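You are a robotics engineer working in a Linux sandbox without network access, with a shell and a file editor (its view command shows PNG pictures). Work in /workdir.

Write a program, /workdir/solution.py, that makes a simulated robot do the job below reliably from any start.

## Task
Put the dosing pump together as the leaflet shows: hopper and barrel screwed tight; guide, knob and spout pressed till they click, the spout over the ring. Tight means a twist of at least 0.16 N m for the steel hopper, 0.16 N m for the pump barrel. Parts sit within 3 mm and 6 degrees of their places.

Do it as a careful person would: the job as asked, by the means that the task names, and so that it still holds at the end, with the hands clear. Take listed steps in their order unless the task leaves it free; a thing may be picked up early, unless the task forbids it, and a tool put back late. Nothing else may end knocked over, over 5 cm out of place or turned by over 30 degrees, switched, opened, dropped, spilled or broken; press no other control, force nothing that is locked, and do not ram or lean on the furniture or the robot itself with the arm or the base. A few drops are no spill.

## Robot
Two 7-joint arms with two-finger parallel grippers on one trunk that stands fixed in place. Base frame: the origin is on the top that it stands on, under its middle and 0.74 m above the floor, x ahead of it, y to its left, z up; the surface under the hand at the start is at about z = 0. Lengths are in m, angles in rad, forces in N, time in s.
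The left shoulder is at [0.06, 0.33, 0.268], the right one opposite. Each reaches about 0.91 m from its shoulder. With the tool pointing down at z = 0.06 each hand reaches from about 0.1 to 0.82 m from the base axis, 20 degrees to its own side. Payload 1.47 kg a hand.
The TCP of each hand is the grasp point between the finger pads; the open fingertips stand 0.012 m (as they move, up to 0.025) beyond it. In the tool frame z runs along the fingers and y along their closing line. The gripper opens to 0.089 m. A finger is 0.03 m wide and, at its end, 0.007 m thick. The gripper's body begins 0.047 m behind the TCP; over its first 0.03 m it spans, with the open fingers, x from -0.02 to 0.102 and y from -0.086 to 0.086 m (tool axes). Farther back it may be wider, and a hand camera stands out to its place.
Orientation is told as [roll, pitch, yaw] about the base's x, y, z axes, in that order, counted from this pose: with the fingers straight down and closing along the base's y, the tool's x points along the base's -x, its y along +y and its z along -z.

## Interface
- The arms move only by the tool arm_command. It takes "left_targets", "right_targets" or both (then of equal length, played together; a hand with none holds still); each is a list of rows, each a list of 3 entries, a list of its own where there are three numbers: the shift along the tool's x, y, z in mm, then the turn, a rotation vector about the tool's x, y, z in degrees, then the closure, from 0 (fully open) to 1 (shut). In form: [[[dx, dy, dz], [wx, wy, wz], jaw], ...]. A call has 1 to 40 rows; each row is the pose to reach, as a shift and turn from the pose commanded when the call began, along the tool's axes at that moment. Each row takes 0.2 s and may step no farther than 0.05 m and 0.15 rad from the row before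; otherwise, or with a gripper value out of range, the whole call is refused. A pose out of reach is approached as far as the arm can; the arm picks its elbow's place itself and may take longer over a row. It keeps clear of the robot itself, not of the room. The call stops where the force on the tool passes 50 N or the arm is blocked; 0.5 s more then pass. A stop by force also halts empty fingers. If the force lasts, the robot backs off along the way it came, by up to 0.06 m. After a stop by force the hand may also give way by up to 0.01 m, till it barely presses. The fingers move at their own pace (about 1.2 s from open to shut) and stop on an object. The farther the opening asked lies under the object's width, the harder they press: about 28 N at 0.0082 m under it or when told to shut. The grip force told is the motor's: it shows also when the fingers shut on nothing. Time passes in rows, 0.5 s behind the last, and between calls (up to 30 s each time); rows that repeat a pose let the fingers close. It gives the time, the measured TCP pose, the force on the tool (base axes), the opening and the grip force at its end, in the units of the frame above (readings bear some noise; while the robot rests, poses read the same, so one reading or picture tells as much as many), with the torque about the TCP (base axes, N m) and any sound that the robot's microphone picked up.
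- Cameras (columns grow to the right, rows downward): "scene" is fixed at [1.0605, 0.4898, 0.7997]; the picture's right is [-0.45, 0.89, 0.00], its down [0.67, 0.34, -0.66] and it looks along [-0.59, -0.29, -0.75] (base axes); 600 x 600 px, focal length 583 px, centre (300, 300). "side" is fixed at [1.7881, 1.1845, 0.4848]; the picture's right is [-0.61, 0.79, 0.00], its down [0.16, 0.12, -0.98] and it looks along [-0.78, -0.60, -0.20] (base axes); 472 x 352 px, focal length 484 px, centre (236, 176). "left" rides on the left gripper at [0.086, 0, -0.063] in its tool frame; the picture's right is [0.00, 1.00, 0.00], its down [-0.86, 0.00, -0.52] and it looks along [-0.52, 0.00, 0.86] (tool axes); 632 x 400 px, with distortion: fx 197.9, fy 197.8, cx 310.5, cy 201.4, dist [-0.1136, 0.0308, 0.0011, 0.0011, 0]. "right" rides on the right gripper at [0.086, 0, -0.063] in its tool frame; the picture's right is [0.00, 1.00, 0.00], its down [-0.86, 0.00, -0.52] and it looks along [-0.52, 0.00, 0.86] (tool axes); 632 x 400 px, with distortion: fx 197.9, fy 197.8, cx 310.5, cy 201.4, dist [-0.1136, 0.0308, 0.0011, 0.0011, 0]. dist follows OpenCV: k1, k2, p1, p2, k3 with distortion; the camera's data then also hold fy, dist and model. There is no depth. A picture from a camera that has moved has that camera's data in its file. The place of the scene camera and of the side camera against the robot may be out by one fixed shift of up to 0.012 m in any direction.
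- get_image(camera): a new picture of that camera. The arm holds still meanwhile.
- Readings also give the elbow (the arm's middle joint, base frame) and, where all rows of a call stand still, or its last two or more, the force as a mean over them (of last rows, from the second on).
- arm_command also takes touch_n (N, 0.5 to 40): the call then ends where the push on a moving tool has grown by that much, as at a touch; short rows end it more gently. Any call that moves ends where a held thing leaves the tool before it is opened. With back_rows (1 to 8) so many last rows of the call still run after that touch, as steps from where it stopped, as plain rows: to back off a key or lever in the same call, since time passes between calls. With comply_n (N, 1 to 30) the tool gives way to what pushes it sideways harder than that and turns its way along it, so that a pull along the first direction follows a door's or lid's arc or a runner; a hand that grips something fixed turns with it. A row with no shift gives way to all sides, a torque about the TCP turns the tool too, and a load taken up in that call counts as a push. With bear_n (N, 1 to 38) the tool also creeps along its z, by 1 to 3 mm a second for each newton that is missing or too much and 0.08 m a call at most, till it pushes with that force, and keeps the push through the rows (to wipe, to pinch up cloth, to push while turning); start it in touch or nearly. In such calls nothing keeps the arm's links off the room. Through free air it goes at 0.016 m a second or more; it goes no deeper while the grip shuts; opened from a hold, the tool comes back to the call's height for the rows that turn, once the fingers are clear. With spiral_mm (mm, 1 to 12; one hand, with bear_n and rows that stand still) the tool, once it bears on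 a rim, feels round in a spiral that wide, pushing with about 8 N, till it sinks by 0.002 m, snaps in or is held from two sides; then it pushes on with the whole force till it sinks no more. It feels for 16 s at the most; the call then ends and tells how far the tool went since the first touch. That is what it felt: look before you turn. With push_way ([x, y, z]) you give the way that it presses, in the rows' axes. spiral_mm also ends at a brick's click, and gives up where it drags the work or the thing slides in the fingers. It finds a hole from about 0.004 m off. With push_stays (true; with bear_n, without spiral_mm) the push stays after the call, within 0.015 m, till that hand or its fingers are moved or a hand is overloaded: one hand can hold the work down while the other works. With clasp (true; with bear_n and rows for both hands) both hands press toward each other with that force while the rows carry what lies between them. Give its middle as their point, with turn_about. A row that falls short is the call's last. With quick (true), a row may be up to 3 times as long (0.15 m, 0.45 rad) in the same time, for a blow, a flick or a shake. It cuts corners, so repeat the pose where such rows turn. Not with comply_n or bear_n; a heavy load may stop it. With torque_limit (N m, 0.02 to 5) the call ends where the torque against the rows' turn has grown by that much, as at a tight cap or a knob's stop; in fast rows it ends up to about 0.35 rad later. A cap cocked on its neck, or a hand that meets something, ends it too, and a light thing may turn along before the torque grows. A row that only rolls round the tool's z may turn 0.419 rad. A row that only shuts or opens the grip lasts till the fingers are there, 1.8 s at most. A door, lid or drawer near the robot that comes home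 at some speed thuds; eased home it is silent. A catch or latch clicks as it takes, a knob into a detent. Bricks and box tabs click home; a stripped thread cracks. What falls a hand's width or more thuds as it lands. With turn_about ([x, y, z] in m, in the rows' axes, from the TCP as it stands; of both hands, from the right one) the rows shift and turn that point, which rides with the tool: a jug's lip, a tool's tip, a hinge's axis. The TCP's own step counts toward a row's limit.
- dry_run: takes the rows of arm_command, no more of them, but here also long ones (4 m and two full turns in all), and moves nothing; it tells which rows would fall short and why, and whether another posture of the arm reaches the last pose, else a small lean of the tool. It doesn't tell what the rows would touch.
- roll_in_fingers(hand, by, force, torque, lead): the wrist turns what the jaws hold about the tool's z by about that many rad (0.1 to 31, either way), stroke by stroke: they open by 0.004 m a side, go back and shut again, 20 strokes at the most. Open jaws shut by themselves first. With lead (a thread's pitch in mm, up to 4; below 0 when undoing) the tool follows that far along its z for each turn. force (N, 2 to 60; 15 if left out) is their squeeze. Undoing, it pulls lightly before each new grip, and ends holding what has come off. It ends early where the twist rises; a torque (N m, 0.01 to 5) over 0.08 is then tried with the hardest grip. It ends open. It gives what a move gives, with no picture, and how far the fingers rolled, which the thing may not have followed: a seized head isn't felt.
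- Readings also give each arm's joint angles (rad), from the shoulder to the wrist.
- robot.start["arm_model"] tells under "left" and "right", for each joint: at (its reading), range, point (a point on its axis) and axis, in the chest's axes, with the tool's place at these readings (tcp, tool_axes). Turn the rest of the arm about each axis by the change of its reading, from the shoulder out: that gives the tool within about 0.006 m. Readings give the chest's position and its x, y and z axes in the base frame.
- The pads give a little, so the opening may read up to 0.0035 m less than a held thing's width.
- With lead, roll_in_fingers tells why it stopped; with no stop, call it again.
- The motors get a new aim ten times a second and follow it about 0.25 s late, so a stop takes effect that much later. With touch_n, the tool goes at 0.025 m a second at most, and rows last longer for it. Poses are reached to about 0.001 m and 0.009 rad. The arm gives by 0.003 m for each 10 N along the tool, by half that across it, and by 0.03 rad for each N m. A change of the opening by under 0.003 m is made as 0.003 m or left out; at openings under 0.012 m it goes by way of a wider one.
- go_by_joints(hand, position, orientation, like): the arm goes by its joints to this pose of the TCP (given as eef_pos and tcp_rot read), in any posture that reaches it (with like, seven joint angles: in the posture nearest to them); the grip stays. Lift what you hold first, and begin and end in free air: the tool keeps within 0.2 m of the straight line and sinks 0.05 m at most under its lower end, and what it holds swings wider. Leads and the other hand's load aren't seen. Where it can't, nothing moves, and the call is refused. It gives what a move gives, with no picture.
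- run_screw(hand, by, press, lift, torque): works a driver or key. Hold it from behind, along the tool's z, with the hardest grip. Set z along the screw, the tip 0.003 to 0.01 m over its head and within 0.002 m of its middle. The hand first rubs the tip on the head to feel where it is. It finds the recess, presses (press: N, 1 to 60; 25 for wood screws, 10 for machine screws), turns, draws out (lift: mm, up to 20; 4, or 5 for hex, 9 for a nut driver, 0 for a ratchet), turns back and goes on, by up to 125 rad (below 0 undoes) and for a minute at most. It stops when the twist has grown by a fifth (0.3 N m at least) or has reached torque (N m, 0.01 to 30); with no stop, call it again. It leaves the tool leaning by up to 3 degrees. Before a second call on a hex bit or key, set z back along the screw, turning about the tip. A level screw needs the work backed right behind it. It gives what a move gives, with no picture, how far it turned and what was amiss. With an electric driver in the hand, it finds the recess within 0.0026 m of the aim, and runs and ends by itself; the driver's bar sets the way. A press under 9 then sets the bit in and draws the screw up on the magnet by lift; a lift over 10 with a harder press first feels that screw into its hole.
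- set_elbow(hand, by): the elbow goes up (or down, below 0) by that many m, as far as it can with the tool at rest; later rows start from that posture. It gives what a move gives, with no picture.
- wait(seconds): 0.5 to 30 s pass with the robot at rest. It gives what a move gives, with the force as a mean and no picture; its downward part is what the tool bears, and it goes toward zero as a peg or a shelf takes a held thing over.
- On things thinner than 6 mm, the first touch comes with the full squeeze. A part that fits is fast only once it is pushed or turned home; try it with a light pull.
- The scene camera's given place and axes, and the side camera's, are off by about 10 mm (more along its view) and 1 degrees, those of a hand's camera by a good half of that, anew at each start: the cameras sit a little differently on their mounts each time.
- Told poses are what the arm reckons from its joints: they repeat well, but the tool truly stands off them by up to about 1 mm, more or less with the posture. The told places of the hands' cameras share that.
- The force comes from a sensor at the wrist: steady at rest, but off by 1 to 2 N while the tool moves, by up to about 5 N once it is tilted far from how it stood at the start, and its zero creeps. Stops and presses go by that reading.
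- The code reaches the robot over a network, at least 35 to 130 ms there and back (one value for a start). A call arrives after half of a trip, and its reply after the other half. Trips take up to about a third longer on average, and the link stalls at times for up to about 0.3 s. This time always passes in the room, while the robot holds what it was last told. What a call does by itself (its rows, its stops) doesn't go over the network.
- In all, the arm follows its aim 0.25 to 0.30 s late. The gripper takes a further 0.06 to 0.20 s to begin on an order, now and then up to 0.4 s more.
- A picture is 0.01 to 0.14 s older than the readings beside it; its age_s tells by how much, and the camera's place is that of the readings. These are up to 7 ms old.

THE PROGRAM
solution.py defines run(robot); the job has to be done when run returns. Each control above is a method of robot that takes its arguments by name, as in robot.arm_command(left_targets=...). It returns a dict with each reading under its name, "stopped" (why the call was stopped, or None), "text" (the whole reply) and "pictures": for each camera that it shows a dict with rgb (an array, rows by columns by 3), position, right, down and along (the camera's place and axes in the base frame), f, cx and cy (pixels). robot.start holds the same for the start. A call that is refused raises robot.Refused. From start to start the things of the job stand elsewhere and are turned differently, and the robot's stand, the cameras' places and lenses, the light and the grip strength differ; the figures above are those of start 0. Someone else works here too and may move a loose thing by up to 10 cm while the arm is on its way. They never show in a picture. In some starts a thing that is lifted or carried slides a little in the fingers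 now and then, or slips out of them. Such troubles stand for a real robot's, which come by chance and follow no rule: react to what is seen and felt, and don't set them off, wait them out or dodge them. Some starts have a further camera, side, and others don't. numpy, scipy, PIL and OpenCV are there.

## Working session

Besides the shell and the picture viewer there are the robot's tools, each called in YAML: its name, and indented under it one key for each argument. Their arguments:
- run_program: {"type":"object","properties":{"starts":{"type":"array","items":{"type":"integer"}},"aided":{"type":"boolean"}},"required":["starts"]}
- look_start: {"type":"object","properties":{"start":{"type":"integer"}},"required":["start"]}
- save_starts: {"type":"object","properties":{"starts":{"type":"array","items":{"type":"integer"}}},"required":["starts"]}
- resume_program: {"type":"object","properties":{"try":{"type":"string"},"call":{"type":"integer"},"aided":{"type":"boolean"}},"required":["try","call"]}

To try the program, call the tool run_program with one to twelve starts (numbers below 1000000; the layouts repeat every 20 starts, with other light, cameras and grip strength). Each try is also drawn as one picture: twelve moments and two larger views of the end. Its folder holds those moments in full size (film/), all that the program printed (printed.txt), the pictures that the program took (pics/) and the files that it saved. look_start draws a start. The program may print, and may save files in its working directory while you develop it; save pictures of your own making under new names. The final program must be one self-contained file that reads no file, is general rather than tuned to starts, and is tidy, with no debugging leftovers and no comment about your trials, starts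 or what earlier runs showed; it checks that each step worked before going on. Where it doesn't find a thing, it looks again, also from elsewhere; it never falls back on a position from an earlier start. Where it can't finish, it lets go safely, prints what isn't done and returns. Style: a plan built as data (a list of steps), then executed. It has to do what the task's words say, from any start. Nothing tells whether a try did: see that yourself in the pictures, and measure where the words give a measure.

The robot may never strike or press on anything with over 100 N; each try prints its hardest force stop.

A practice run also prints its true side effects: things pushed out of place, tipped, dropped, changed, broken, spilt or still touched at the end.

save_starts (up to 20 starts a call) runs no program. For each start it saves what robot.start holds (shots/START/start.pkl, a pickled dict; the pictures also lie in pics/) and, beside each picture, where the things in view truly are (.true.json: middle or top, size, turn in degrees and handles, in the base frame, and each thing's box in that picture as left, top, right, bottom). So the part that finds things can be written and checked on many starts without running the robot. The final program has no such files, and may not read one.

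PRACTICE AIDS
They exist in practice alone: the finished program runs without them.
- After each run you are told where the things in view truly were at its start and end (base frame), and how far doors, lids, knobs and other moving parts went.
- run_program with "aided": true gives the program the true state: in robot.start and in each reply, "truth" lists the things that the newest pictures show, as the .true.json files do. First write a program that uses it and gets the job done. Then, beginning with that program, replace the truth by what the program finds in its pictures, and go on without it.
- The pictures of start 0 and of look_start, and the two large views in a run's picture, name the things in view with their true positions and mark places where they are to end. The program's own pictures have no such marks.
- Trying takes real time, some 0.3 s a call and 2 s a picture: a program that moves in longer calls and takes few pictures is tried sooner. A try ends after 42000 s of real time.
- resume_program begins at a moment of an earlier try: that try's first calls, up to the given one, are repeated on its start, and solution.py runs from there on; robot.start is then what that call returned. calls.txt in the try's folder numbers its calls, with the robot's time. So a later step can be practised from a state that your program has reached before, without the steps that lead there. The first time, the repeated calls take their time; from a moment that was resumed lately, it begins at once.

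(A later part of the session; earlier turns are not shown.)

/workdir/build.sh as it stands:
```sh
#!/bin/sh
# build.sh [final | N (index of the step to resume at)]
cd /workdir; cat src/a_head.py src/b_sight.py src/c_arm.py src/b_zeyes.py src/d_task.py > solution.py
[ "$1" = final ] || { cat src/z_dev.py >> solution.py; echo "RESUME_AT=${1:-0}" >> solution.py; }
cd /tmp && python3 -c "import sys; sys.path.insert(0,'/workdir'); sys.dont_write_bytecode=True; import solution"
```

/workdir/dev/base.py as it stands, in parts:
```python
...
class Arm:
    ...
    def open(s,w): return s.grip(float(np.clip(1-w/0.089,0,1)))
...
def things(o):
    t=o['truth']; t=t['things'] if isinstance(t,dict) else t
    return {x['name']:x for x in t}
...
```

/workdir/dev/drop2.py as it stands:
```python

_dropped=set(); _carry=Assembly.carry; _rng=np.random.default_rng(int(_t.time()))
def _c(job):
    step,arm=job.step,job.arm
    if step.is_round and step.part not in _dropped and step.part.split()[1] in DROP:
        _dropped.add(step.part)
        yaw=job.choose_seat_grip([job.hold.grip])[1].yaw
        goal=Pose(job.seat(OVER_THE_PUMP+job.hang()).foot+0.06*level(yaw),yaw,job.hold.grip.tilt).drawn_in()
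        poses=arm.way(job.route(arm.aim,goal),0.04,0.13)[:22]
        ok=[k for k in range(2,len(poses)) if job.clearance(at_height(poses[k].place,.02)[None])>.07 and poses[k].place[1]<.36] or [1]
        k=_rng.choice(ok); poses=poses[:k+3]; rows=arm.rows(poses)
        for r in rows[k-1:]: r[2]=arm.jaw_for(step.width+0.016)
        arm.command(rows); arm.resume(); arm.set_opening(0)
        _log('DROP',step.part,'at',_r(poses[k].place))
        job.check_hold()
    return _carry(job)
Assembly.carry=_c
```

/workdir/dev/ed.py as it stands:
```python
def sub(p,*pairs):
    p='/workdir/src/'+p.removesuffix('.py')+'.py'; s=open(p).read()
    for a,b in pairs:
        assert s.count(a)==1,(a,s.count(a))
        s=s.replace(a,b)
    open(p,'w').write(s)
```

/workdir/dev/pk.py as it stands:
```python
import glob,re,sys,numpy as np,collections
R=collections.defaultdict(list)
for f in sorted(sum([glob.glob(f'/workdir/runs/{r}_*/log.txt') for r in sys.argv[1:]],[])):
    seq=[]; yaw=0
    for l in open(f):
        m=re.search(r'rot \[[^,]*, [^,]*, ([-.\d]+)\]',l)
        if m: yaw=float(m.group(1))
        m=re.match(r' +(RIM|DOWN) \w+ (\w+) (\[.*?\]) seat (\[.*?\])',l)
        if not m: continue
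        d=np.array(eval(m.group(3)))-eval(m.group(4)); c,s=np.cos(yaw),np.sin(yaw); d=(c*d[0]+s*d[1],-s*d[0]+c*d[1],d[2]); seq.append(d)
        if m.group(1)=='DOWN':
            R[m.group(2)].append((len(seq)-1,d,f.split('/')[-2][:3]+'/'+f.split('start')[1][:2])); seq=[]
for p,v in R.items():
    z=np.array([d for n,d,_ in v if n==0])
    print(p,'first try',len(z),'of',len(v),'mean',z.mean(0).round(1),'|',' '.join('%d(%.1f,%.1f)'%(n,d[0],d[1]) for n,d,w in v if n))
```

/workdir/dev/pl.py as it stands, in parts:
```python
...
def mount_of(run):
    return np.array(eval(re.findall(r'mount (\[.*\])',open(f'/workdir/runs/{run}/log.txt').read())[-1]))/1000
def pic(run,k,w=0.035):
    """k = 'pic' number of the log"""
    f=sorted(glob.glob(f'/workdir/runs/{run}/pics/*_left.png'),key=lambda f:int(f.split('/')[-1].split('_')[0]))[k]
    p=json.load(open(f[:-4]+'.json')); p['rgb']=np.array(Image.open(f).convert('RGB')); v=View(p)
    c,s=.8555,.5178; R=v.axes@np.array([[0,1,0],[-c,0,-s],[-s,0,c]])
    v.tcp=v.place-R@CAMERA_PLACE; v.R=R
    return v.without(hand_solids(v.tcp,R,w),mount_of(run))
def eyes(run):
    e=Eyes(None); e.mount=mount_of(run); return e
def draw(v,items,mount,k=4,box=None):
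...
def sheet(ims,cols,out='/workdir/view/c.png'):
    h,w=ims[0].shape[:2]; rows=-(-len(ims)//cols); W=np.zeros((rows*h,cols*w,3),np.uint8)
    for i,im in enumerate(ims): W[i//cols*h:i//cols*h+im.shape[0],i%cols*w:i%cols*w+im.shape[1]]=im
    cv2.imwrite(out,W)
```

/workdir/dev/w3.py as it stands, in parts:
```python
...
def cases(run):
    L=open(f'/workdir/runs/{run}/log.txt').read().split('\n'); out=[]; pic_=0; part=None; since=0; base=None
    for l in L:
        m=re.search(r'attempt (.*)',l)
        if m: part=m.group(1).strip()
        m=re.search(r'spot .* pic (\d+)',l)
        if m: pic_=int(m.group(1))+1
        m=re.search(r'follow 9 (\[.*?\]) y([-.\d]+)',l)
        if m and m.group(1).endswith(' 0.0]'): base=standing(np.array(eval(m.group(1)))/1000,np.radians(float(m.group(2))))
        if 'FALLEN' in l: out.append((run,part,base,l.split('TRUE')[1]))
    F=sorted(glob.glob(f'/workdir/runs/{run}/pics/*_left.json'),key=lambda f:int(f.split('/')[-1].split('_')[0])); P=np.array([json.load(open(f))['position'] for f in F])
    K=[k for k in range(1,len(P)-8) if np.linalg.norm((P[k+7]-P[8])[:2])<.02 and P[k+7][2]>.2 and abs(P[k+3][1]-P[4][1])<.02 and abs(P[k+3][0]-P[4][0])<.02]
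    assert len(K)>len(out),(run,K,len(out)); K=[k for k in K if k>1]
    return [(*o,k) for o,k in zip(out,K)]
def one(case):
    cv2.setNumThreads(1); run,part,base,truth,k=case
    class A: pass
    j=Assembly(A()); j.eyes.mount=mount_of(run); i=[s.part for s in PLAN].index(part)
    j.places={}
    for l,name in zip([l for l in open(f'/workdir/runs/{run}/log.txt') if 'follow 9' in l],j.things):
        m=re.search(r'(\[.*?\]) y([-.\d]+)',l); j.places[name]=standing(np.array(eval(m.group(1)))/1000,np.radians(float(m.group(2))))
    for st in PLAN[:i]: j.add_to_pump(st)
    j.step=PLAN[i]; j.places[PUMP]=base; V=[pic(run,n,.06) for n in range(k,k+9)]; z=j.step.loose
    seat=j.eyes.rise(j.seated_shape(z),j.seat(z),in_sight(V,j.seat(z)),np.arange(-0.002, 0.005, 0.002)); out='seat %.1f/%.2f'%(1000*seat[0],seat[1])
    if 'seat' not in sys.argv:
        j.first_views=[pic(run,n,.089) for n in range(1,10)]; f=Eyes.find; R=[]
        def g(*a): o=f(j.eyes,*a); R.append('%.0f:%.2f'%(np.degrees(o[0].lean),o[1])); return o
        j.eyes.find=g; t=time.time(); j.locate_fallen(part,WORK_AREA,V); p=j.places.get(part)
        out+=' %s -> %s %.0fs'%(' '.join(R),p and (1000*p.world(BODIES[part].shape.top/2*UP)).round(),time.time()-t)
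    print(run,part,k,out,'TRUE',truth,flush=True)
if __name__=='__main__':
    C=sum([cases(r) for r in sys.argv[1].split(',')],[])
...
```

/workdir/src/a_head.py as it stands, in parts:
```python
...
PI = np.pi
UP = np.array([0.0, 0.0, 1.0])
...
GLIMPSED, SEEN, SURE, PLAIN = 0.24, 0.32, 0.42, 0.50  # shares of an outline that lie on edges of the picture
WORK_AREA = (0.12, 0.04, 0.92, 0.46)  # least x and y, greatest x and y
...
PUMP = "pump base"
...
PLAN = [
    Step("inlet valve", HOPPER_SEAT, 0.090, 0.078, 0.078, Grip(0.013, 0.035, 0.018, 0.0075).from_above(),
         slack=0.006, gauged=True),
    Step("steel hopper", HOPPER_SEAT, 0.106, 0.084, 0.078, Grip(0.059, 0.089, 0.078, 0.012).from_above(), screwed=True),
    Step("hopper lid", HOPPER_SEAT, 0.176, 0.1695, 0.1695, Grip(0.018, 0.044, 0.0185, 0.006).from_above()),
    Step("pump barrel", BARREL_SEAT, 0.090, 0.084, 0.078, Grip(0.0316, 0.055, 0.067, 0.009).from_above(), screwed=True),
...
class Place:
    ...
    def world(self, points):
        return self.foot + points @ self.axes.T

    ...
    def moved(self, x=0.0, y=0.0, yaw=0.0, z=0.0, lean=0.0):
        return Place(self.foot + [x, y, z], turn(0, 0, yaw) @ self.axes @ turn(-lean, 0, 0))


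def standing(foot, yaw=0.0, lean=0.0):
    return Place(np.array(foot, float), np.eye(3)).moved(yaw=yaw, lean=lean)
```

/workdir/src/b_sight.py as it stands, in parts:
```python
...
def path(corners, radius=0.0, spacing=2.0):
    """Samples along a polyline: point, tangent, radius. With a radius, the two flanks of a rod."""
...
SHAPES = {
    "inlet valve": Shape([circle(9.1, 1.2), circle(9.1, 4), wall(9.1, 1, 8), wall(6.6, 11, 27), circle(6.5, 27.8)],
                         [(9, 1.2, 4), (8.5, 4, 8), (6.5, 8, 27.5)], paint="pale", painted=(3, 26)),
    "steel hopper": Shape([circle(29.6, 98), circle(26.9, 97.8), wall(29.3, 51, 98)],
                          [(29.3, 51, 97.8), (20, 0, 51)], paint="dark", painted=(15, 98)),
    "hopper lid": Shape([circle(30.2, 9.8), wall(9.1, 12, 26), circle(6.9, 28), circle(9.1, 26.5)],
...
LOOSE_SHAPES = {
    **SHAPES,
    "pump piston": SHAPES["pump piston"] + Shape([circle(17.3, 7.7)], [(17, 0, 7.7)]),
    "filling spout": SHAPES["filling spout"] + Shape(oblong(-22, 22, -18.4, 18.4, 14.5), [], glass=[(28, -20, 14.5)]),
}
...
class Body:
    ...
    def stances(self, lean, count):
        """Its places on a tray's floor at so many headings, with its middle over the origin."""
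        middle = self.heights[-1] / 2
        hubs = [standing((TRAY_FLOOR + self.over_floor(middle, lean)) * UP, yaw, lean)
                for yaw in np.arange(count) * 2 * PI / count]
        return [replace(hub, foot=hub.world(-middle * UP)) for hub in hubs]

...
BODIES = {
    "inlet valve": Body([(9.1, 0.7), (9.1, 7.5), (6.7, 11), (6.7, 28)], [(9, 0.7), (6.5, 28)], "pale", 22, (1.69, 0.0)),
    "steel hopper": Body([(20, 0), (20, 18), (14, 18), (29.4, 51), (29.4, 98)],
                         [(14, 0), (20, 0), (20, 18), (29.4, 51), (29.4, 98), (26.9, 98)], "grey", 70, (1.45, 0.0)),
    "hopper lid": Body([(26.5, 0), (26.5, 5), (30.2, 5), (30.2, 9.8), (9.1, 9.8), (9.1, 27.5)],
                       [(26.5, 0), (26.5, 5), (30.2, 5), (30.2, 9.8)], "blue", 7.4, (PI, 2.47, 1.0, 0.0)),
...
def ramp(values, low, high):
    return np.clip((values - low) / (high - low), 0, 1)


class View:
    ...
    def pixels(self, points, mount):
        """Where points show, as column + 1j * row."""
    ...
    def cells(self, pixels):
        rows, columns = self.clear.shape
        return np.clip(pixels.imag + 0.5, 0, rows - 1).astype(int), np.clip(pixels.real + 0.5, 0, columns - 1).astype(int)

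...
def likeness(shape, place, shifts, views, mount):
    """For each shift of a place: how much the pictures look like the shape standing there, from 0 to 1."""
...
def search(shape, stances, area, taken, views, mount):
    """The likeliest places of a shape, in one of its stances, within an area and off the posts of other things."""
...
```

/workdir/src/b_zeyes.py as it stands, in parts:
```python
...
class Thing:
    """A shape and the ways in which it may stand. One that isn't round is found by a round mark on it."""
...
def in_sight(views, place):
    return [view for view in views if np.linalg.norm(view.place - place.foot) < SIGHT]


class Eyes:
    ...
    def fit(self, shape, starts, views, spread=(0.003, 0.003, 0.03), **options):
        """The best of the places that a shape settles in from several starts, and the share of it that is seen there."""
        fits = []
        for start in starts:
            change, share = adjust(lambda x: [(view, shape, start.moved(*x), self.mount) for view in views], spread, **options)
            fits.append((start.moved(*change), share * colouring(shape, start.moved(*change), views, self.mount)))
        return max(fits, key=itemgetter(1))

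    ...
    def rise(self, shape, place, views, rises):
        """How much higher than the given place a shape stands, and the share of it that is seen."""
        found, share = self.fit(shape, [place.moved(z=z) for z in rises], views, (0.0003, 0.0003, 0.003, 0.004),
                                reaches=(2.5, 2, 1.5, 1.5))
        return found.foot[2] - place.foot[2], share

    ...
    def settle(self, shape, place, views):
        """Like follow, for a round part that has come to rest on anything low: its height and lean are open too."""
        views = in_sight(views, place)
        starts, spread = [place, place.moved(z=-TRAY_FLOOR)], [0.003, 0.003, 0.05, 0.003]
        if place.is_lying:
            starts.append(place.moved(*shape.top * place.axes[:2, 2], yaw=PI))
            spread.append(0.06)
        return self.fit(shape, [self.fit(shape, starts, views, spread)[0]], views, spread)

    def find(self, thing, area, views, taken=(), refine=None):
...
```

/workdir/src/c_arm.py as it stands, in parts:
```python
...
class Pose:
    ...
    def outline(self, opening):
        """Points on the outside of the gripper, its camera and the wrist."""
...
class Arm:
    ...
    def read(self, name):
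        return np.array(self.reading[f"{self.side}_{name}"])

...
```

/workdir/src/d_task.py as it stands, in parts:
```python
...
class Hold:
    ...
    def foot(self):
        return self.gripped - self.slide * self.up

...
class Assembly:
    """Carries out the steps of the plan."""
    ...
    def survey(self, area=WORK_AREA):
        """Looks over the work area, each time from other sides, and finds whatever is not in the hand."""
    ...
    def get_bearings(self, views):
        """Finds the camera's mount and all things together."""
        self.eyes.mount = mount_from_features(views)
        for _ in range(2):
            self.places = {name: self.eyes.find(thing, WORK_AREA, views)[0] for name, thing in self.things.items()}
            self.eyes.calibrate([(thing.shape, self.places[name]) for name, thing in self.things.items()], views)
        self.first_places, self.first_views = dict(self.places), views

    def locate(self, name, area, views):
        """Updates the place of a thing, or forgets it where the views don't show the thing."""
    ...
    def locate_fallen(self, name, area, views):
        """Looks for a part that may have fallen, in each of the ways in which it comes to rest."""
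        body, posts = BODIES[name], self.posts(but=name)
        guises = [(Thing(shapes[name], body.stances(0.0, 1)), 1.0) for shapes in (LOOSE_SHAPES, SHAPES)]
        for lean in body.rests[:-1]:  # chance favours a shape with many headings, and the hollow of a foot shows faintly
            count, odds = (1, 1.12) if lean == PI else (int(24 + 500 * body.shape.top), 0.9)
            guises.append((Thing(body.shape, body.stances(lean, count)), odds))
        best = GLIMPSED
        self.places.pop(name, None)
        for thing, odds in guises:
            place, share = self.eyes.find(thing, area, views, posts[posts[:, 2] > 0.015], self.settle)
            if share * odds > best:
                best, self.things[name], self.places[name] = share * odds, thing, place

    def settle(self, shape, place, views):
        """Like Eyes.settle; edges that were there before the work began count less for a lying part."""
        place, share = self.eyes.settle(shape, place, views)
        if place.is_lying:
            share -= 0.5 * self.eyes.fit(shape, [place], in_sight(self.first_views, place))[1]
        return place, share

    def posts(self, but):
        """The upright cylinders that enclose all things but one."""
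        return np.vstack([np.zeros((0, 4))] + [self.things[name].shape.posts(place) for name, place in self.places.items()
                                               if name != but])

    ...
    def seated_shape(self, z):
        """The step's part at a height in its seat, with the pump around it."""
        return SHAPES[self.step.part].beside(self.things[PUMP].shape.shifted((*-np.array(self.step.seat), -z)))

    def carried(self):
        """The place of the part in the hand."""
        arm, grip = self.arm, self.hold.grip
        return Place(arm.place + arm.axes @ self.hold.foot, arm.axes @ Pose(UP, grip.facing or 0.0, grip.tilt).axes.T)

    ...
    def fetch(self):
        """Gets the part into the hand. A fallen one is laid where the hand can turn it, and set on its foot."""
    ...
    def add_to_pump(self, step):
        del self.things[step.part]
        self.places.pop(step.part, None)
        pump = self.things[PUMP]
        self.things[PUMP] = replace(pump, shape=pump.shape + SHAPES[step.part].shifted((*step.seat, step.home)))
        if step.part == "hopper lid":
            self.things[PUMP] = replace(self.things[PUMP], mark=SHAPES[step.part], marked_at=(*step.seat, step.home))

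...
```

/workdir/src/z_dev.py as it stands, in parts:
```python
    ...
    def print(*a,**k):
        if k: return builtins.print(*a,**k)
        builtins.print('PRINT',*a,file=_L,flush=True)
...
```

```bash
cd /workdir; cat > /tmp/e.py <<'E'
import sys; sys.path.insert(0,'/workdir/dev')
from ed import sub
sub('d_task',
("""        sought = {name: thing for name, thing in self.things.items()
                  if not ((self.hold or self.seated) and name == self.step.part)}
        if not self.surveys:
            self.get_bearings(views)
        lost = self.step.part if self.surveys and self.step.part in sought.keys() & BODIES.keys() else None
        for name in sought:
            if name != lost:
                self.locate(name, WORK_AREA, views)
        if lost:
            self.locate_fallen(lost, area, views)
        self.surveys += 1
""","""        if not self.surveys:
            self.get_bearings(views)
        for name in self.things:
            if name != self.step.part or not self.surveys:
                self.locate(name, WORK_AREA, views)
        if self.surveys and not self.hold and not self.seated:
            self.locate_lost(self.step.part, area, views)
        self.surveys += 1
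"""),
("    def locate_fallen(self, name, area, views):",
'''    def locate_lost(self, name, area, views):
        """Looks for the step's part in its seat first, then wherever else it may have got to."""
        if PUMP in self.places:
            seat = self.seat(self.step.loose)
            self.seated = self.eyes.rise(self.seated_shape(self.step.loose), seat, in_sight(views, seat), (0.0,))[1] > SEEN
        if not self.seated:
            (self.locate_fallen if name in BODIES else self.locate)(name, area, views)

    def locate_fallen(self, name, area, views):'''),
("""        step = self.step
        if not self.seated:
            self.fetch()
""","""        step = self.step
        if not self.seated and step.part not in self.places:
            self.survey()
        if not self.seated:
            self.fetch()
"""),
("""        if self.hold or step.part in self.places and not self.seated and self.places[step.part].foot[2] < step.loose - 0.01:
            self.places.pop(step.part, None)
        if self.hold:
            self.seated = PUMP in self.places and np.linalg.norm((self.carried().foot - self.seat(0.0).foot)[:2]) < 0.005
""","""        if step.part in self.places and (self.hold or self.places[step.part].foot[2] < step.loose - 0.01):
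            del self.places[step.part]
"""),
("        best = GLIMPSED\n","        best = SEEN\n"))
E
python3 /tmp/e.py && ./build.sh; python3 - <<'E'
s=open('/workdir/dev/w3.py').read()
a=s.index("        if 'FALLEN' in l"); b=s.index("def one(case)")
s=s[:a]+"""        if ' survey' in l: since=max(pic_,1); pic_=since+9
        if 'FALLEN' in l: out.append((run,part,base,l.split('TRUE')[1],since))
    return out
"""+s[b:]
s=s.replace("np.arange(-0.002, 0.005, 0.002)","(0.0,)")
open('/workdir/dev/w3.py','w').write(s)
E
timeout 200 python3 dev/w3.py 044_start2,044_start7,053_start65,053_start67,053_start71,053_start73 seat | sort | awk '{printf "%s/%s/%s:%s  ",substr($1,10),$3,$4,$6}'; nohup python3 dev/w3.py 044_start2,044_start7,053_start65 0,3,4,8,9,13,14,16,17 > /tmp/w3.out 2>&1 &
```

```text
2/lid/91:-1.4/0.00  2/valve/14:1.4/0.16  2/valve/25:1.5/0.11  2/valve/36:0.1/0.13  2/barrel/107:0.9/0.10  2/piston/124:-1.3/0.07  2/hopper/52:0.3/0.03  2/hopper/63:-0.6/0.02  2/hopper/74:0.1/0.04  7/lid/68:-2.4/0.16  7/lid/78:0.3/0.13  7/valve/12:2.6/0.17  7/valve/23:3.9/0.19  7/valve/34:2.2/0.20  7/hopper/50:0.1/0.01  65/valve/14:1.2/0.10  65/valve/30:-0.4/0.51  65/valve/41:-1.3/0.53  65/valve/50:-0.3/0.51  65/valve/59:-1.1/0.50  67/lid/22:-0.6/0.01  71/hopper/18:0.1/0.03  73/lid/22:-0.8/0.08  
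```

```bash
sleep 570; cat /tmp/w3.out | cut -c1-200
```

```text
044_start2 inlet valve 14 seat 1.4/0.16 0:0.41 0:0.41 92:0.64 -> [741. 230.  13.] 50s TRUE  [741.0, 229.0] y138.0 t97 z[1.0, 23.0]
044_start2 steel hopper 52 seat 0.3/0.03 0:0.22 0:0.22 81:0.43 -> [191.  63.  33.] 135s TRUE  [837.0, 130.0] y-151.0 t71 z[-16.0, 95.0]
044_start2 steel hopper 63 seat -0.6/0.02 0:0.22 0:0.22 79:0.47 -> [722. 279.  33.] 133s TRUE  [722.0, 279.0] y154.0 t79 z[-17.0, 84.0]
044_start2 pump piston 124 seat -1.3/0.07 0:0.42 0:0.29 91:0.31 -> [325. 170.  56.] 84s TRUE  [283.0, 192.0] y-115.0 t96 z[-8.0, 36.0]
044_start7 inlet valve 12 seat 2.6/0.17 0:0.30 0:0.30 100:0.60 -> [726. 292.  12.] 52s TRUE  [728.0, 292.0] y-168.0 t97 z[-1.0, 26.0]
044_start7 hopper lid 68 seat -2.4/0.16 0:0.29 0:0.29 180:0.29 142:0.49 39:0.44 -> [762. 320.  17.] 135s TRUE  [764.0, 321.0] y-132.0 t142 z[-15.0, 53.0]
044_start7 hopper lid 78 seat 0.3/0.13 0:0.24 0:0.24 180:0.29 142:0.45 44:0.36 -> [764. 321.  16.] 130s TRUE  [764.0, 321.0] y-132.0 t142 z[-15.0, 53.0]
053_start65 inlet valve 30 seat -0.4/0.51 0:0.36 0:0.36 91:0.37 -> [189. 231.  13.] 51s TRUE  [545.0, 286.0] y-83.0 t0 z[78.0, 106.0]
053_start65 inlet valve 41 seat -1.3/0.53 0:0.29 0:0.29 92:0.38 -> [144. 368.  14.] 52s TRUE  [545.0, 286.0] y-83.0 t0 z[78.0, 106.0]
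```

```bash
cd /workdir; cat > dev/w4.py <<'E'
"""offline: the candidates of a lying guise, drawn"""
exec(open('/workdir/dev/w3.py').read().split("if __name__")[0])
def two(case):
    cv2.setNumThreads(1); run,part,base,truth,k=case
    j=Assembly(None); j.eyes.mount=m=mount_of(run); i=[s.part for s in PLAN].index(part)
    for l,name in zip([l for l in open(f'/workdir/runs/{run}/log.txt') if 'follow 9' in l],j.things):
        x=re.search(r'(\[.*?\]) y([-.\d]+)',l); j.places[name]=standing(np.array(eval(x.group(1)))/1000,np.radians(float(x.group(2))))
    for st in PLAN[:i]: j.add_to_pump(st)
    j.step=PLAN[i]; j.places[PUMP]=base; V=[pic(run,n,W) for n in range(k,k+9)]; F=[pic(run,n,.089) for n in range(1,10)]; b=BODIES[part]; posts=j.posts(but=part)
    C=search(b.shape,b.stances(b.rests[-2],int(24+500*b.shape.top)),WORK_AREA,posts[posts[:,2]>.015],V,m); out=[]
    c=np.array(eval(re.search(r'\[.*?\]',truth).group(0)))/1000
    T=[s.moved(*c) for s in b.stances(b.rests[-2],72)]; L=[likeness(b.shape,s,np.zeros((1,3)),V,m)[0] for s in T]; C.append(T[np.argmax(L)]); txt=[]
    for p in C:
        lk=likeness(b.shape,p,np.zeros((1,3)),V,m)[0]; p,s=j.eyes.settle(b.shape,p,V); s0=j.eyes.fit(b.shape,[p],in_sight(F,p))[1]; mid=p.world(b.shape.top/2*UP)
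        n=sum(v.clear[v.cells(v.outline(b.shape,p,m)[1])].mean() for v in in_sight(V,p)); out.append((s,p)); txt.append('%s L%.3f s%.2f b%.2f n%.1f'%((1000*mid).round().astype(int),lk,s,s0,n))
    print(run,part,truth,'\n  '+'\n  '.join(txt),flush=True); ims=[]
    for s,p in [out[-1]]*2+sorted(out[:-1],key=lambda o:-o[0])[:2]:
        mid=p.world(b.shape.top/2*UP); vs=sorted(V,key=lambda v:np.linalg.norm(v.place-mid)*(1+abs(v.pixels(mid,m)-310-200j)/400)+(v.clear[v.cells(v.pixels(mid,m))]==0)); ims.append(draw(vs[len(ims)==1],[(b.shape,p)],m,2,300))
    return ims
W=0.01
if __name__=='__main__':
    C=sum([cases(r) for r in sys.argv[1].split(',')],[]); sheet(sum(Pool(2).map(two,[C[int(i)] for i in sys.argv[2].split(',')],1),[]),4)
E
timeout 570 python3 dev/w4.py 044_start2 3,8
```

```text
044_start2 pump piston  [283.0, 192.0] y-115.0 t96 z[-8.0, 36.0] 
  [284 194  13] L0.380 s0.46 b0.19 n5.8
  [310  44   8] L0.355 s0.45 b0.42 n4.0
  [323  43   9] L0.329 s0.48 b0.44 n4.0
  [333  43   9] L0.309 s0.43 b0.39 n5.6
  [201 245  19] L0.203 s0.27 b0.22 n1.7
  [273  48   8] L0.315 s0.48 b0.51 n1.7
  [200 248  17] L0.310 s0.27 b0.24 n1.7
  [199 270  16] L0.156 s0.25 b0.24 n1.5
  [287  47   8] L0.297 s0.48 b0.48 n1.7
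  [294 188  17] L0.290 s0.41 b0.20 n6.0
  [273 196   9] L0.280 s0.37 b0.15 n5.1
  [336  42   9] L0.270 s0.42 b0.39 n5.5
  [284 193  14] L0.376 s0.45 b0.19 n5.8
044_start2 steel hopper  [837.0, 130.0] y-151.0 t71 z[-16.0, 95.0] 
  [837 131  40] L0.229 s0.47 b0.09 n3.5
  [158  70  23] L0.068 s0.49 b0.01 n0.5
  [184  64  38] L0.237 s0.20 b0.03 n1.1
  [183  43  40] L0.275 s0.49 b0.58 n0.8
  [203 159  28] L0.229 s0.21 b0.18 n3.3
  [228 144  37] L0.223 s0.22 b0.20 n3.4
  [217 144  38] L0.214 s0.21 b0.21 n3.4
  [181  93  25] L0.201 s0.38 b0.04 n0.6
  [193 193  32] L0.081 s0.25 b0.12 n0.8
  [163  76  33] L0.219 s0.51 b0.01 n0.5
  [216 168  35] L0.206 s0.22 b0.20 n3.5
  [147 297  28] L0.203 s0.37 b0.05 n0.6
  [837 131  40] L0.228 s0.45 b0.09 n3.5
```

View /workdir/view/c.png

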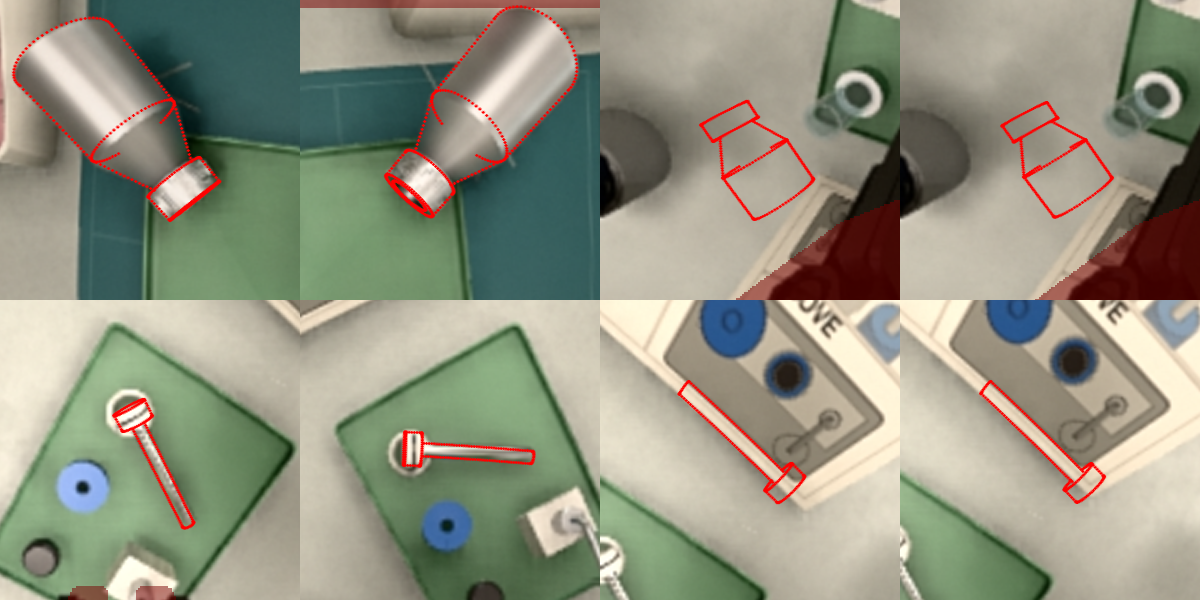

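```bash
cd /workdir; cat > /tmp/e.py <<'E'
import sys; sys.path.insert(0,'/workdir/dev')
from ed import sub
sub('d_task',
("""        guises = [(Thing(shapes[name], body.stances(0.0, 1)), 1.0) for shapes in (LOOSE_SHAPES, SHAPES)]
        for lean in body.rests[:-1]:  # chance favours a shape with many headings, and the hollow of a foot shows faintly
            count, odds = (1, 1.12) if lean == PI else (int(24 + 500 * body.shape.top), 0.9)
""","""        guises = [(Thing(SHAPES[name], body.stances(0.0, 1)), 1.0)]
        for lean in body.rests[:-1]:  # upside down it has the same outline, and the hollow of its foot shows faintly
            count, odds = (1, 1.12) if lean == PI else (int(24 + 500 * body.shape.top), 1.0)
"""))
sub('b_zeyes',
("        return self.fit(shape, [self.fit(shape, starts, views, spread)[0]], views, spread)\n",
"""        place, share = self.fit(shape, [self.fit(shape, starts, views, spread)[0]], views, spread)
        in_view = sum(view.clear[view.cells(view.outline(shape, place, self.mount)[1])].mean() for view in views)
        return place, share * ramp(in_view, 0.5, 2.0)
"""))
E
python3 /tmp/e.py && ./build.sh; sed -i 's/pic(run,n,.06) for n in range(k,k+9)/pic(run,n,.01) for n in range(k,k+9)/' dev/w3.py; timeout 570 python3 dev/w3.py 044_start2,044_start7,053_start65 3,8,0,16,2,7,6,13 | cut -c1-170
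```

```text
044_start2 pump piston 124 seat -1.4/0.06 0:0.29 94:0.37 -> [284. 194.  13.] 99s TRUE  [283.0, 192.0] y-115.0 t96 z[-8.0, 36.0]
044_start2 steel hopper 52 seat 0.5/0.03 0:0.03 72:0.43 -> [837. 131.  40.] 152s TRUE  [837.0, 130.0] y-151.0 t71 z[-16.0, 95.0]
044_start2 inlet valve 14 seat 1.4/0.16 0:0.41 92:0.64 -> [741. 230.  13.] 54s TRUE  [741.0, 229.0] y138.0 t97 z[1.0, 23.0]
053_start65 inlet valve 30 seat -0.4/0.54 0:0.32 88:0.26 -> [231. 178.  14.] 54s TRUE  [545.0, 286.0] y-83.0 t0 z[78.0, 106.0]
044_start2 inlet valve 36 seat -0.1/0.13 0:0.71 112:0.39 -> [720. 281.  18.] 56s TRUE  [720.0, 281.0] y-97.0 t0 z[4.0, 32.0]
044_start2 pump barrel 107 seat 0.4/0.10 0:0.49 93:0.17 -> [244. 170.  42.] 93s TRUE  [243.0, 171.0] y-178.0 t0 z[4.0, 79.0]
044_start2 hopper lid 91 seat -1.5/0.00 0:0.62 180:0.43 179:0.43 40:0.31 -> [799. 276.  18.] 142s TRUE  [798.0, 275.0] y-170.0 t0 z[4.0, 32.0]
044_start7 hopper lid 68 seat -2.4/0.19 0:0.29 180:0.29 142:0.49 39:0.44 -> [762. 320.  17.] 139s TRUE  [764.0, 321.0] y-132.0 t142 z[-15.0, 53.0]
```

```bash
cd /workdir; ./build.sh; cat dev/drop2.py >> solution.py; echo "DROP='lid piston guide knob'" >> solution.py
```

```text
(no output)
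```

run_program:
  starts: [7,2,5]
  aided: true

```text
start 7: the program ran to its end; ended at 1407 s after 658 calls; force stops 0; side effects: none; picture: runs/054_start7/film.png
truly, at the start (base frame, m): dosing pump base middle [0.561, 0.207, 0.045], turned 116.0 degrees; inlet valve middle [0.744, 0.318, 0.018], turned 174.0 degrees; pump piston middle [0.332, 0.168, 0.056], turned 179.0 degrees; hopper lid middle [0.823, 0.295, 0.018], turned 174.0 degrees; steel hopper middle [0.807, 0.191, 0.053], turned 174.0 degrees; pump barrel middle [0.252, 0.169, 0.042], turned 179.0 degrees; rod guide middle [0.335, 0.233, 0.012], turned 179.0 degrees; piston knob middle [0.335, 0.3, 0.016], turned 179.0 degrees; filling spout middle [0.258, 0.297, 0.052], turned 179.0 degrees; dosing pump leaflet middle [0.4, -0.063, 0.133], turned 173.0 degrees; washed pump tray middle [0.293, 0.228, 0.02], turned 179.0 degrees
truly, at the end (base frame, m): dosing pump base middle [0.56, 0.206, 0.045], turned 115.0 degrees; inlet valve middle [0.568, 0.142, 0.092], turned 151.0 degrees; pump piston middle [0.539, 0.205, 0.13], turned 79.0 degrees; hopper lid middle [0.569, 0.141, 0.183], turned 154.0 degrees; steel hopper middle [0.569, 0.142, 0.127], turned 173.0 degrees; pump barrel middle [0.539, 0.205, 0.116], turned -14.0 degrees; rod guide middle [0.783, 0.308, 0.024], turned 1.0 degrees; piston knob middle [0.335, 0.3, 0.016], turned 179.0 degrees; filling spout middle [0.258, 0.297, 0.052], turned 179.0 degrees; washed hopper tray middle [0.783, 0.248, 0.006], turned 174.0 degrees
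hopper lid: it slipped out of the fingers
pump piston: it slipped out of the fingers
rod guide: it slipped out of the fingers
rod guide: the fingers did not get hold of it
rod guide: it slipped out of the fingers
rod guide: it slipped out of the fingers
rod guide: it slipped out of the fingers
rod guide: it slipped out of the fingers
Not done: rod guide, piston knob, filling spout (it slipped out of the fingers)

start 2: the program ran to its end; ended at 1428 s after 698 calls; force stops 0; side effects: none; picture: runs/054_start2/film.png
truly, at the start (base frame, m): dosing pump base middle [0.506, 0.285, 0.045], turned 144.0 degrees; inlet valve middle [0.712, 0.292, 0.018], turned -178.0 degrees; pump piston middle [0.325, 0.17, 0.056], turned 180.0 degrees; hopper lid middle [0.793, 0.28, 0.018], turned -178.0 degrees; steel hopper middle [0.792, 0.175, 0.053], turned -178.0 degrees; pump barrel middle [0.245, 0.17, 0.042], turned 180.0 degrees; rod guide middle [0.327, 0.235, 0.012], turned 180.0 degrees; piston knob middle [0.327, 0.302, 0.016], turned 180.0 degrees; filling spout middle [0.25, 0.298, 0.052], turned 180.0 degrees; dosing pump leaflet middle [0.414, -0.06, 0.133], turned 174.0 degrees; washed pump tray middle [0.285, 0.23, 0.02], turned 180.0 degrees
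truly, at the end (base frame, m): dosing pump base middle [0.504, 0.284, 0.045], turned 145.0 degrees; inlet valve middle [0.544, 0.233, 0.092], turned 178.0 degrees; pump piston middle [0.487, 0.272, 0.13], turned 57.0 degrees; hopper lid middle [0.544, 0.232, 0.183], turned -177.0 degrees; steel hopper middle [0.544, 0.232, 0.127], turned -167.0 degrees; pump barrel middle [0.486, 0.272, 0.116], turned 14.0 degrees; rod guide middle [0.486, 0.272, 0.152], turned 18.0 degrees; piston knob middle [0.487, 0.272, 0.186], turned 104.0 degrees; filling spout middle [0.451, 0.324, 0.091], turned 147.0 degrees; washed pump tray middle [0.285, 0.23, 0.02], turned 180.0 degrees; dosing pump leaflet middle [0.414, -0.06, 0.133], turned 174.0 degrees
hopper lid: it slipped out of the fingers
pump piston: it slipped out of the fingers
pump piston: the hand has no room or no reach for it
rod guide: it slipped out of the fingers
piston knob: it slipped out of the fingers

start 5: the program ran to its end; ended at 1047 s after 537 calls; force stops 0; side effects: none; picture: runs/054_start5/film.png
truly, at the start (base frame, m): dosing pump base middle [0.503, 0.235, 0.045], turned -111.0 degrees; inlet valve middle [0.738, 0.29, 0.018], turned -179.0 degrees; pump piston middle [0.329, 0.157, 0.056], turned -177.0 degrees; hopper lid middle [0.818, 0.277, 0.018], turned -179.0 degrees; steel hopper middle [0.815, 0.172, 0.053], turned -179.0 degrees; pump barrel middle [0.249, 0.153, 0.042], turned -177.0 degrees; rod guide middle [0.328, 0.222, 0.012], turned -177.0 degrees; piston knob middle [0.325, 0.289, 0.016], turned -177.0 degrees; filling spout middle [0.248, 0.281, 0.052], turned -177.0 degrees; dosing pump leaflet middle [0.473, -0.084, 0.133], turned 178.0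 degrees; washed pump tray middle [0.286, 0.215, 0.02], turned -177.0 degrees
truly, at the end (base frame, m): dosing pump base middle [0.503, 0.235, 0.045], turned -111.0 degrees; inlet valve middle [0.544, 0.285, 0.092], turned -179.0 degrees; pump piston middle [0.52, 0.22, 0.13], turned 101.0 degrees; hopper lid middle [0.544, 0.285, 0.183], turned -178.0 degrees; steel hopper middle [0.544, 0.285, 0.127], turned -162.0 degrees; pump barrel middle [0.519, 0.22, 0.116], turned 122.0 degrees; rod guide middle [0.519, 0.22, 0.152], turned 115.0 degrees; piston knob middle [0.52, 0.22, 0.186], turned 165.0 degrees; filling spout middle [0.477, 0.174, 0.091], turned -112.0 degrees; washed pump tray middle [0.286, 0.214, 0.02], turned -177.0 degrees; dosing pump leaflet middle [0.473, -0.084, 0.133], turned 178.0 degrees; washed hopper tray middle [0.784, 0.226, 0.006], turned -179.0 degrees
hopper lid: it slipped out of the fingers
pump piston: it slipped out of the fingers
rod guide: it slipped out of the fingers
piston knob: it slipped out of the fingers
```

```bash
cd /workdir; r=$(ls -d runs/* | tail -1 | cut -c6-8); for d in runs/${r}_*; do echo "== $d"; awk '/DROP/{on=1} / lower /{on=0} on' $d/log.txt | grep -E "DROP|FALLEN|grip tilt|PRINT|UNWIND|thud" | sed -E 's/ +/ /g; s/foot \[[^]]*\]//' | cut -c1-130; done
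```

```text
== runs/054_start2
DROP hopper lid at [795.9, 280.5, 165.7]
PRINT hopper lid: it slipped out of the fingers
 FALLEN ([792.0, 284.1, 18.4], 0) TRUE [792.0, 284.0] y-170.0 t0 z[4.0, 32.0]
 grip tilt 0.25 None world 0.25 w18 rest 0.00 swivel 0.00
DROP pump piston at [325.2, 169.8, 199.3]
PRINT pump piston: it slipped out of the fingers
 FALLEN ([284.4, 194.4, 13.2], 94) TRUE [286.0, 195.0] y-99.0 t96 z[-6.0, 34.0]
 grip tilt -1.64 1.57 world 0.00 w10 rest 1.67 swivel -0.03
PRINT pump piston: the hand has no room or no reach for it
 FALLEN ([285.1, 194.4, 8.0], 94) TRUE [286.0, 195.0] y-99.0 t96 z[-6.0, 34.0]
 grip tilt -1.65 1.57 world 0.00 w10 rest 1.67 swivel -0.04
 FALLEN ([751.8, 236.1, 13.0], 95) TRUE [752.0, 235.0] y-98.0 t95 z[-6.0, 32.0]
 grip tilt -0.45 1.57 world 1.20 w10 rest 0.00 swivel -0.40
 FALLEN ([719.1, 272.6, 55.4], 0) TRUE [719.0, 272.0] y-94.0 t0 z[4.0, 108.0]
 grip tilt 0.00 None world 0.00 w10 rest 0.00 swivel 0.00
DROP rod guide at [327.1, 234.9, 120.7]
PRINT rod guide: it slipped out of the fingers
 FALLEN ([327.5, 235.3, 10.7], 0) TRUE [327.0, 235.0] y179.0 t0 z[4.0, 19.0]
 grip tilt 0.00 None world 0.00 w39 rest 0.00 swivel -0.60
DROP piston knob at [327.4, 301.9, 123.3]
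PRINT piston knob: it slipped out of the fingers
 FALLEN ([360.2, 272.3, 22.1], 180) TRUE [359.0, 272.0] y-78.0 t152 z[1.0, 39.0]
 grip tilt -1.94 1.57 world 1.20 w29 rest 1.42 swivel -1.04
 FALLEN ([710.9, 278.8, 18.8], 71) TRUE [711.0, 278.0] y31.0 t70 z[-4.0, 41.0]
 grip tilt 1.04 -1.57 world -0.20 w29 rest 0.00 swivel 1.40
 UNWIND [450.2, 329.7, 419.9] [0.01, -0.25, -0.01, 1.75, -0.0, 1.64, -0.0] clock: 1222.6 | left_eef_pos: [0.4502, 0.3297, 0.4199] 
 FALLEN ([756.9, 239.0, 16.2], 0) TRUE [756.0, 239.0] y-48.0 t0 z[4.0, 28.0]
 grip tilt 0.00 None world 0.00 w30 rest 0.00 swivel 0.00
== runs/054_start5
DROP hopper lid at [820.8, 275.9, 165.5]
PRINT hopper lid: it slipped out of the fingers
 FALLEN ([822.8, 276.4, 18.0], 0) TRUE [823.0, 277.0] y-177.0 t0 z[4.0, 32.0]
 grip tilt 0.25 None world 0.25 w18 rest 0.00 swivel 0.00
DROP pump piston at [329.3, 156.1, 199.6]
PRINT pump piston: it slipped out of the fingers
 FALLEN ([328.8, 155.8, 56.6], 0) TRUE [329.0, 157.0] y179.0 t0 z[4.0, 108.0]
 grip tilt 0.00 None world 0.00 w10 rest 0.00 swivel 0.00
DROP rod guide at [328.2, 221.3, 120.7]
PRINT rod guide: it slipped out of the fingers
 FALLEN ([327.4, 219.7, 11.9], 0) TRUE [327.0, 220.0] y180.0 t0 z[4.0, 19.0]
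 grip tilt 0.00 None world 0.00 w39 rest 0.00 swivel -0.40
DROP piston knob at [372.6, 285.1, 253.6]
PRINT piston knob: it slipped out of the fingers
 FALLEN ([344.3, 180.4, 17.0], 74) TRUE [345.0, 181.0] y-89.0 t71 z[-5.0, 42.0]
 grip tilt 1.19 -1.57 world -0.10 w29 rest 0.00 swivel 0.29
 UNWIND [449.5, 330.1, 419.8] [-0.0, -0.25, 0.0, 1.75, 0.0, 1.64, 0.0] clock: 878.7 | left_eef_pos: [0.4495, 0.3301, 0.4198] | lef
 FALLEN ([744.2, 278.1, 15.8], 0) TRUE [744.0, 279.0] y-88.0 t0 z[4.0, 28.0]
 grip tilt 0.00 None world 0.00 w30 rest 0.00 swivel 0.00
== runs/054_start7
DROP hopper lid at [823.9, 294.6, 165.2]
PRINT hopper lid: it slipped out of the fingers
 FALLEN ([822.6, 292.5, 14.6], 0) TRUE [823.0, 294.0] y173.0 t0 z[4.0, 32.0]
 grip tilt 0.25 None world 0.25 w18 rest 0.00 swivel 0.00
DROP pump piston at [424.2, 160.6, 330.2]
PRINT pump piston: it slipped out of the fingers
 FALLEN False TRUE [403.0, 120.0] y-38.0 t95 z[-11.0, 30.0]
 FALLEN ([400.8, 119.7, 10.7], 95) TRUE [403.0, 120.0] y-38.0 t95 z[-11.0, 30.0]
 grip tilt -1.25 1.57 world 0.40 w10 rest 1.67 swivel 1.27
 FALLEN ([764.1, 277.8, 9.2], 95) TRUE [765.0, 278.0] y-99.0 t95 z[-8.0, 35.0]
 grip tilt -0.46 1.57 world 1.20 w10 rest 0.00 swivel -0.18
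 FALLEN ([746.0, 307.1, 57.1], 0) TRUE [749.0, 306.0] y-40.0 t0 z[4.0, 108.0]
 grip tilt 0.00 None world 0.00 w10 rest 0.00 swivel 0.00
DROP rod guide at [393.3, 211.5, 251.2]
PRINT rod guide: it slipped out of the fingers
 FALLEN ([402.8, 148.8, 19.4], 91) TRUE [405.0, 150.0] y11.0 t90 z[-4.0, 43.0]
 grip tilt 1.03 -1.57 world -0.55 w39 rest 0.00 swivel 2.20
PRINT rod guide: the fingers did not get hold of it
 FALLEN ([403.2, 149.0, 20.4], 91) TRUE [405.0, 150.0] y11.0 t90 z[-4.0, 43.0]
 grip tilt 0.40 3.14 world 0.40 w15 rest 1.57 swivel 0.67
PRINT rod guide: it slipped out of the fingers
 FALLEN ([765.9, 303.3, 21.2], 89) TRUE [767.0, 304.0] y2.0 t90 z[-3.0, 51.0]
 grip tilt 0.00 0.0 world 0.00 w15 rest 1.57 swivel 0.06
PRINT rod guide: it slipped out of the fingers
 FALLEN ([854.3, 314.2, 19.0], 84) TRUE [855.0, 312.0] y-1.0 t90 z[-1.0, 47.0]
 grip tilt 0.40 3.14 world 0.40 w15 rest 1.57 swivel 0.04
 grip tilt 0.40 3.14 world 0.40 w15 rest 1.57 swivel -0.00
PRINT rod guide: it slipped out of the fingers
 FALLEN ([748.0, 301.7, 21.4], 89) TRUE [749.0, 302.0] y2.0 t90 z[3.0, 44.0]
 grip tilt 0.00 0.0 world 0.00 w15 rest 1.57 swivel 0.04
PRINT rod guide: it slipped out of the fingers
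PRINT Not done: rod guide, piston knob, filling spout (it slipped out of the fingers)
```

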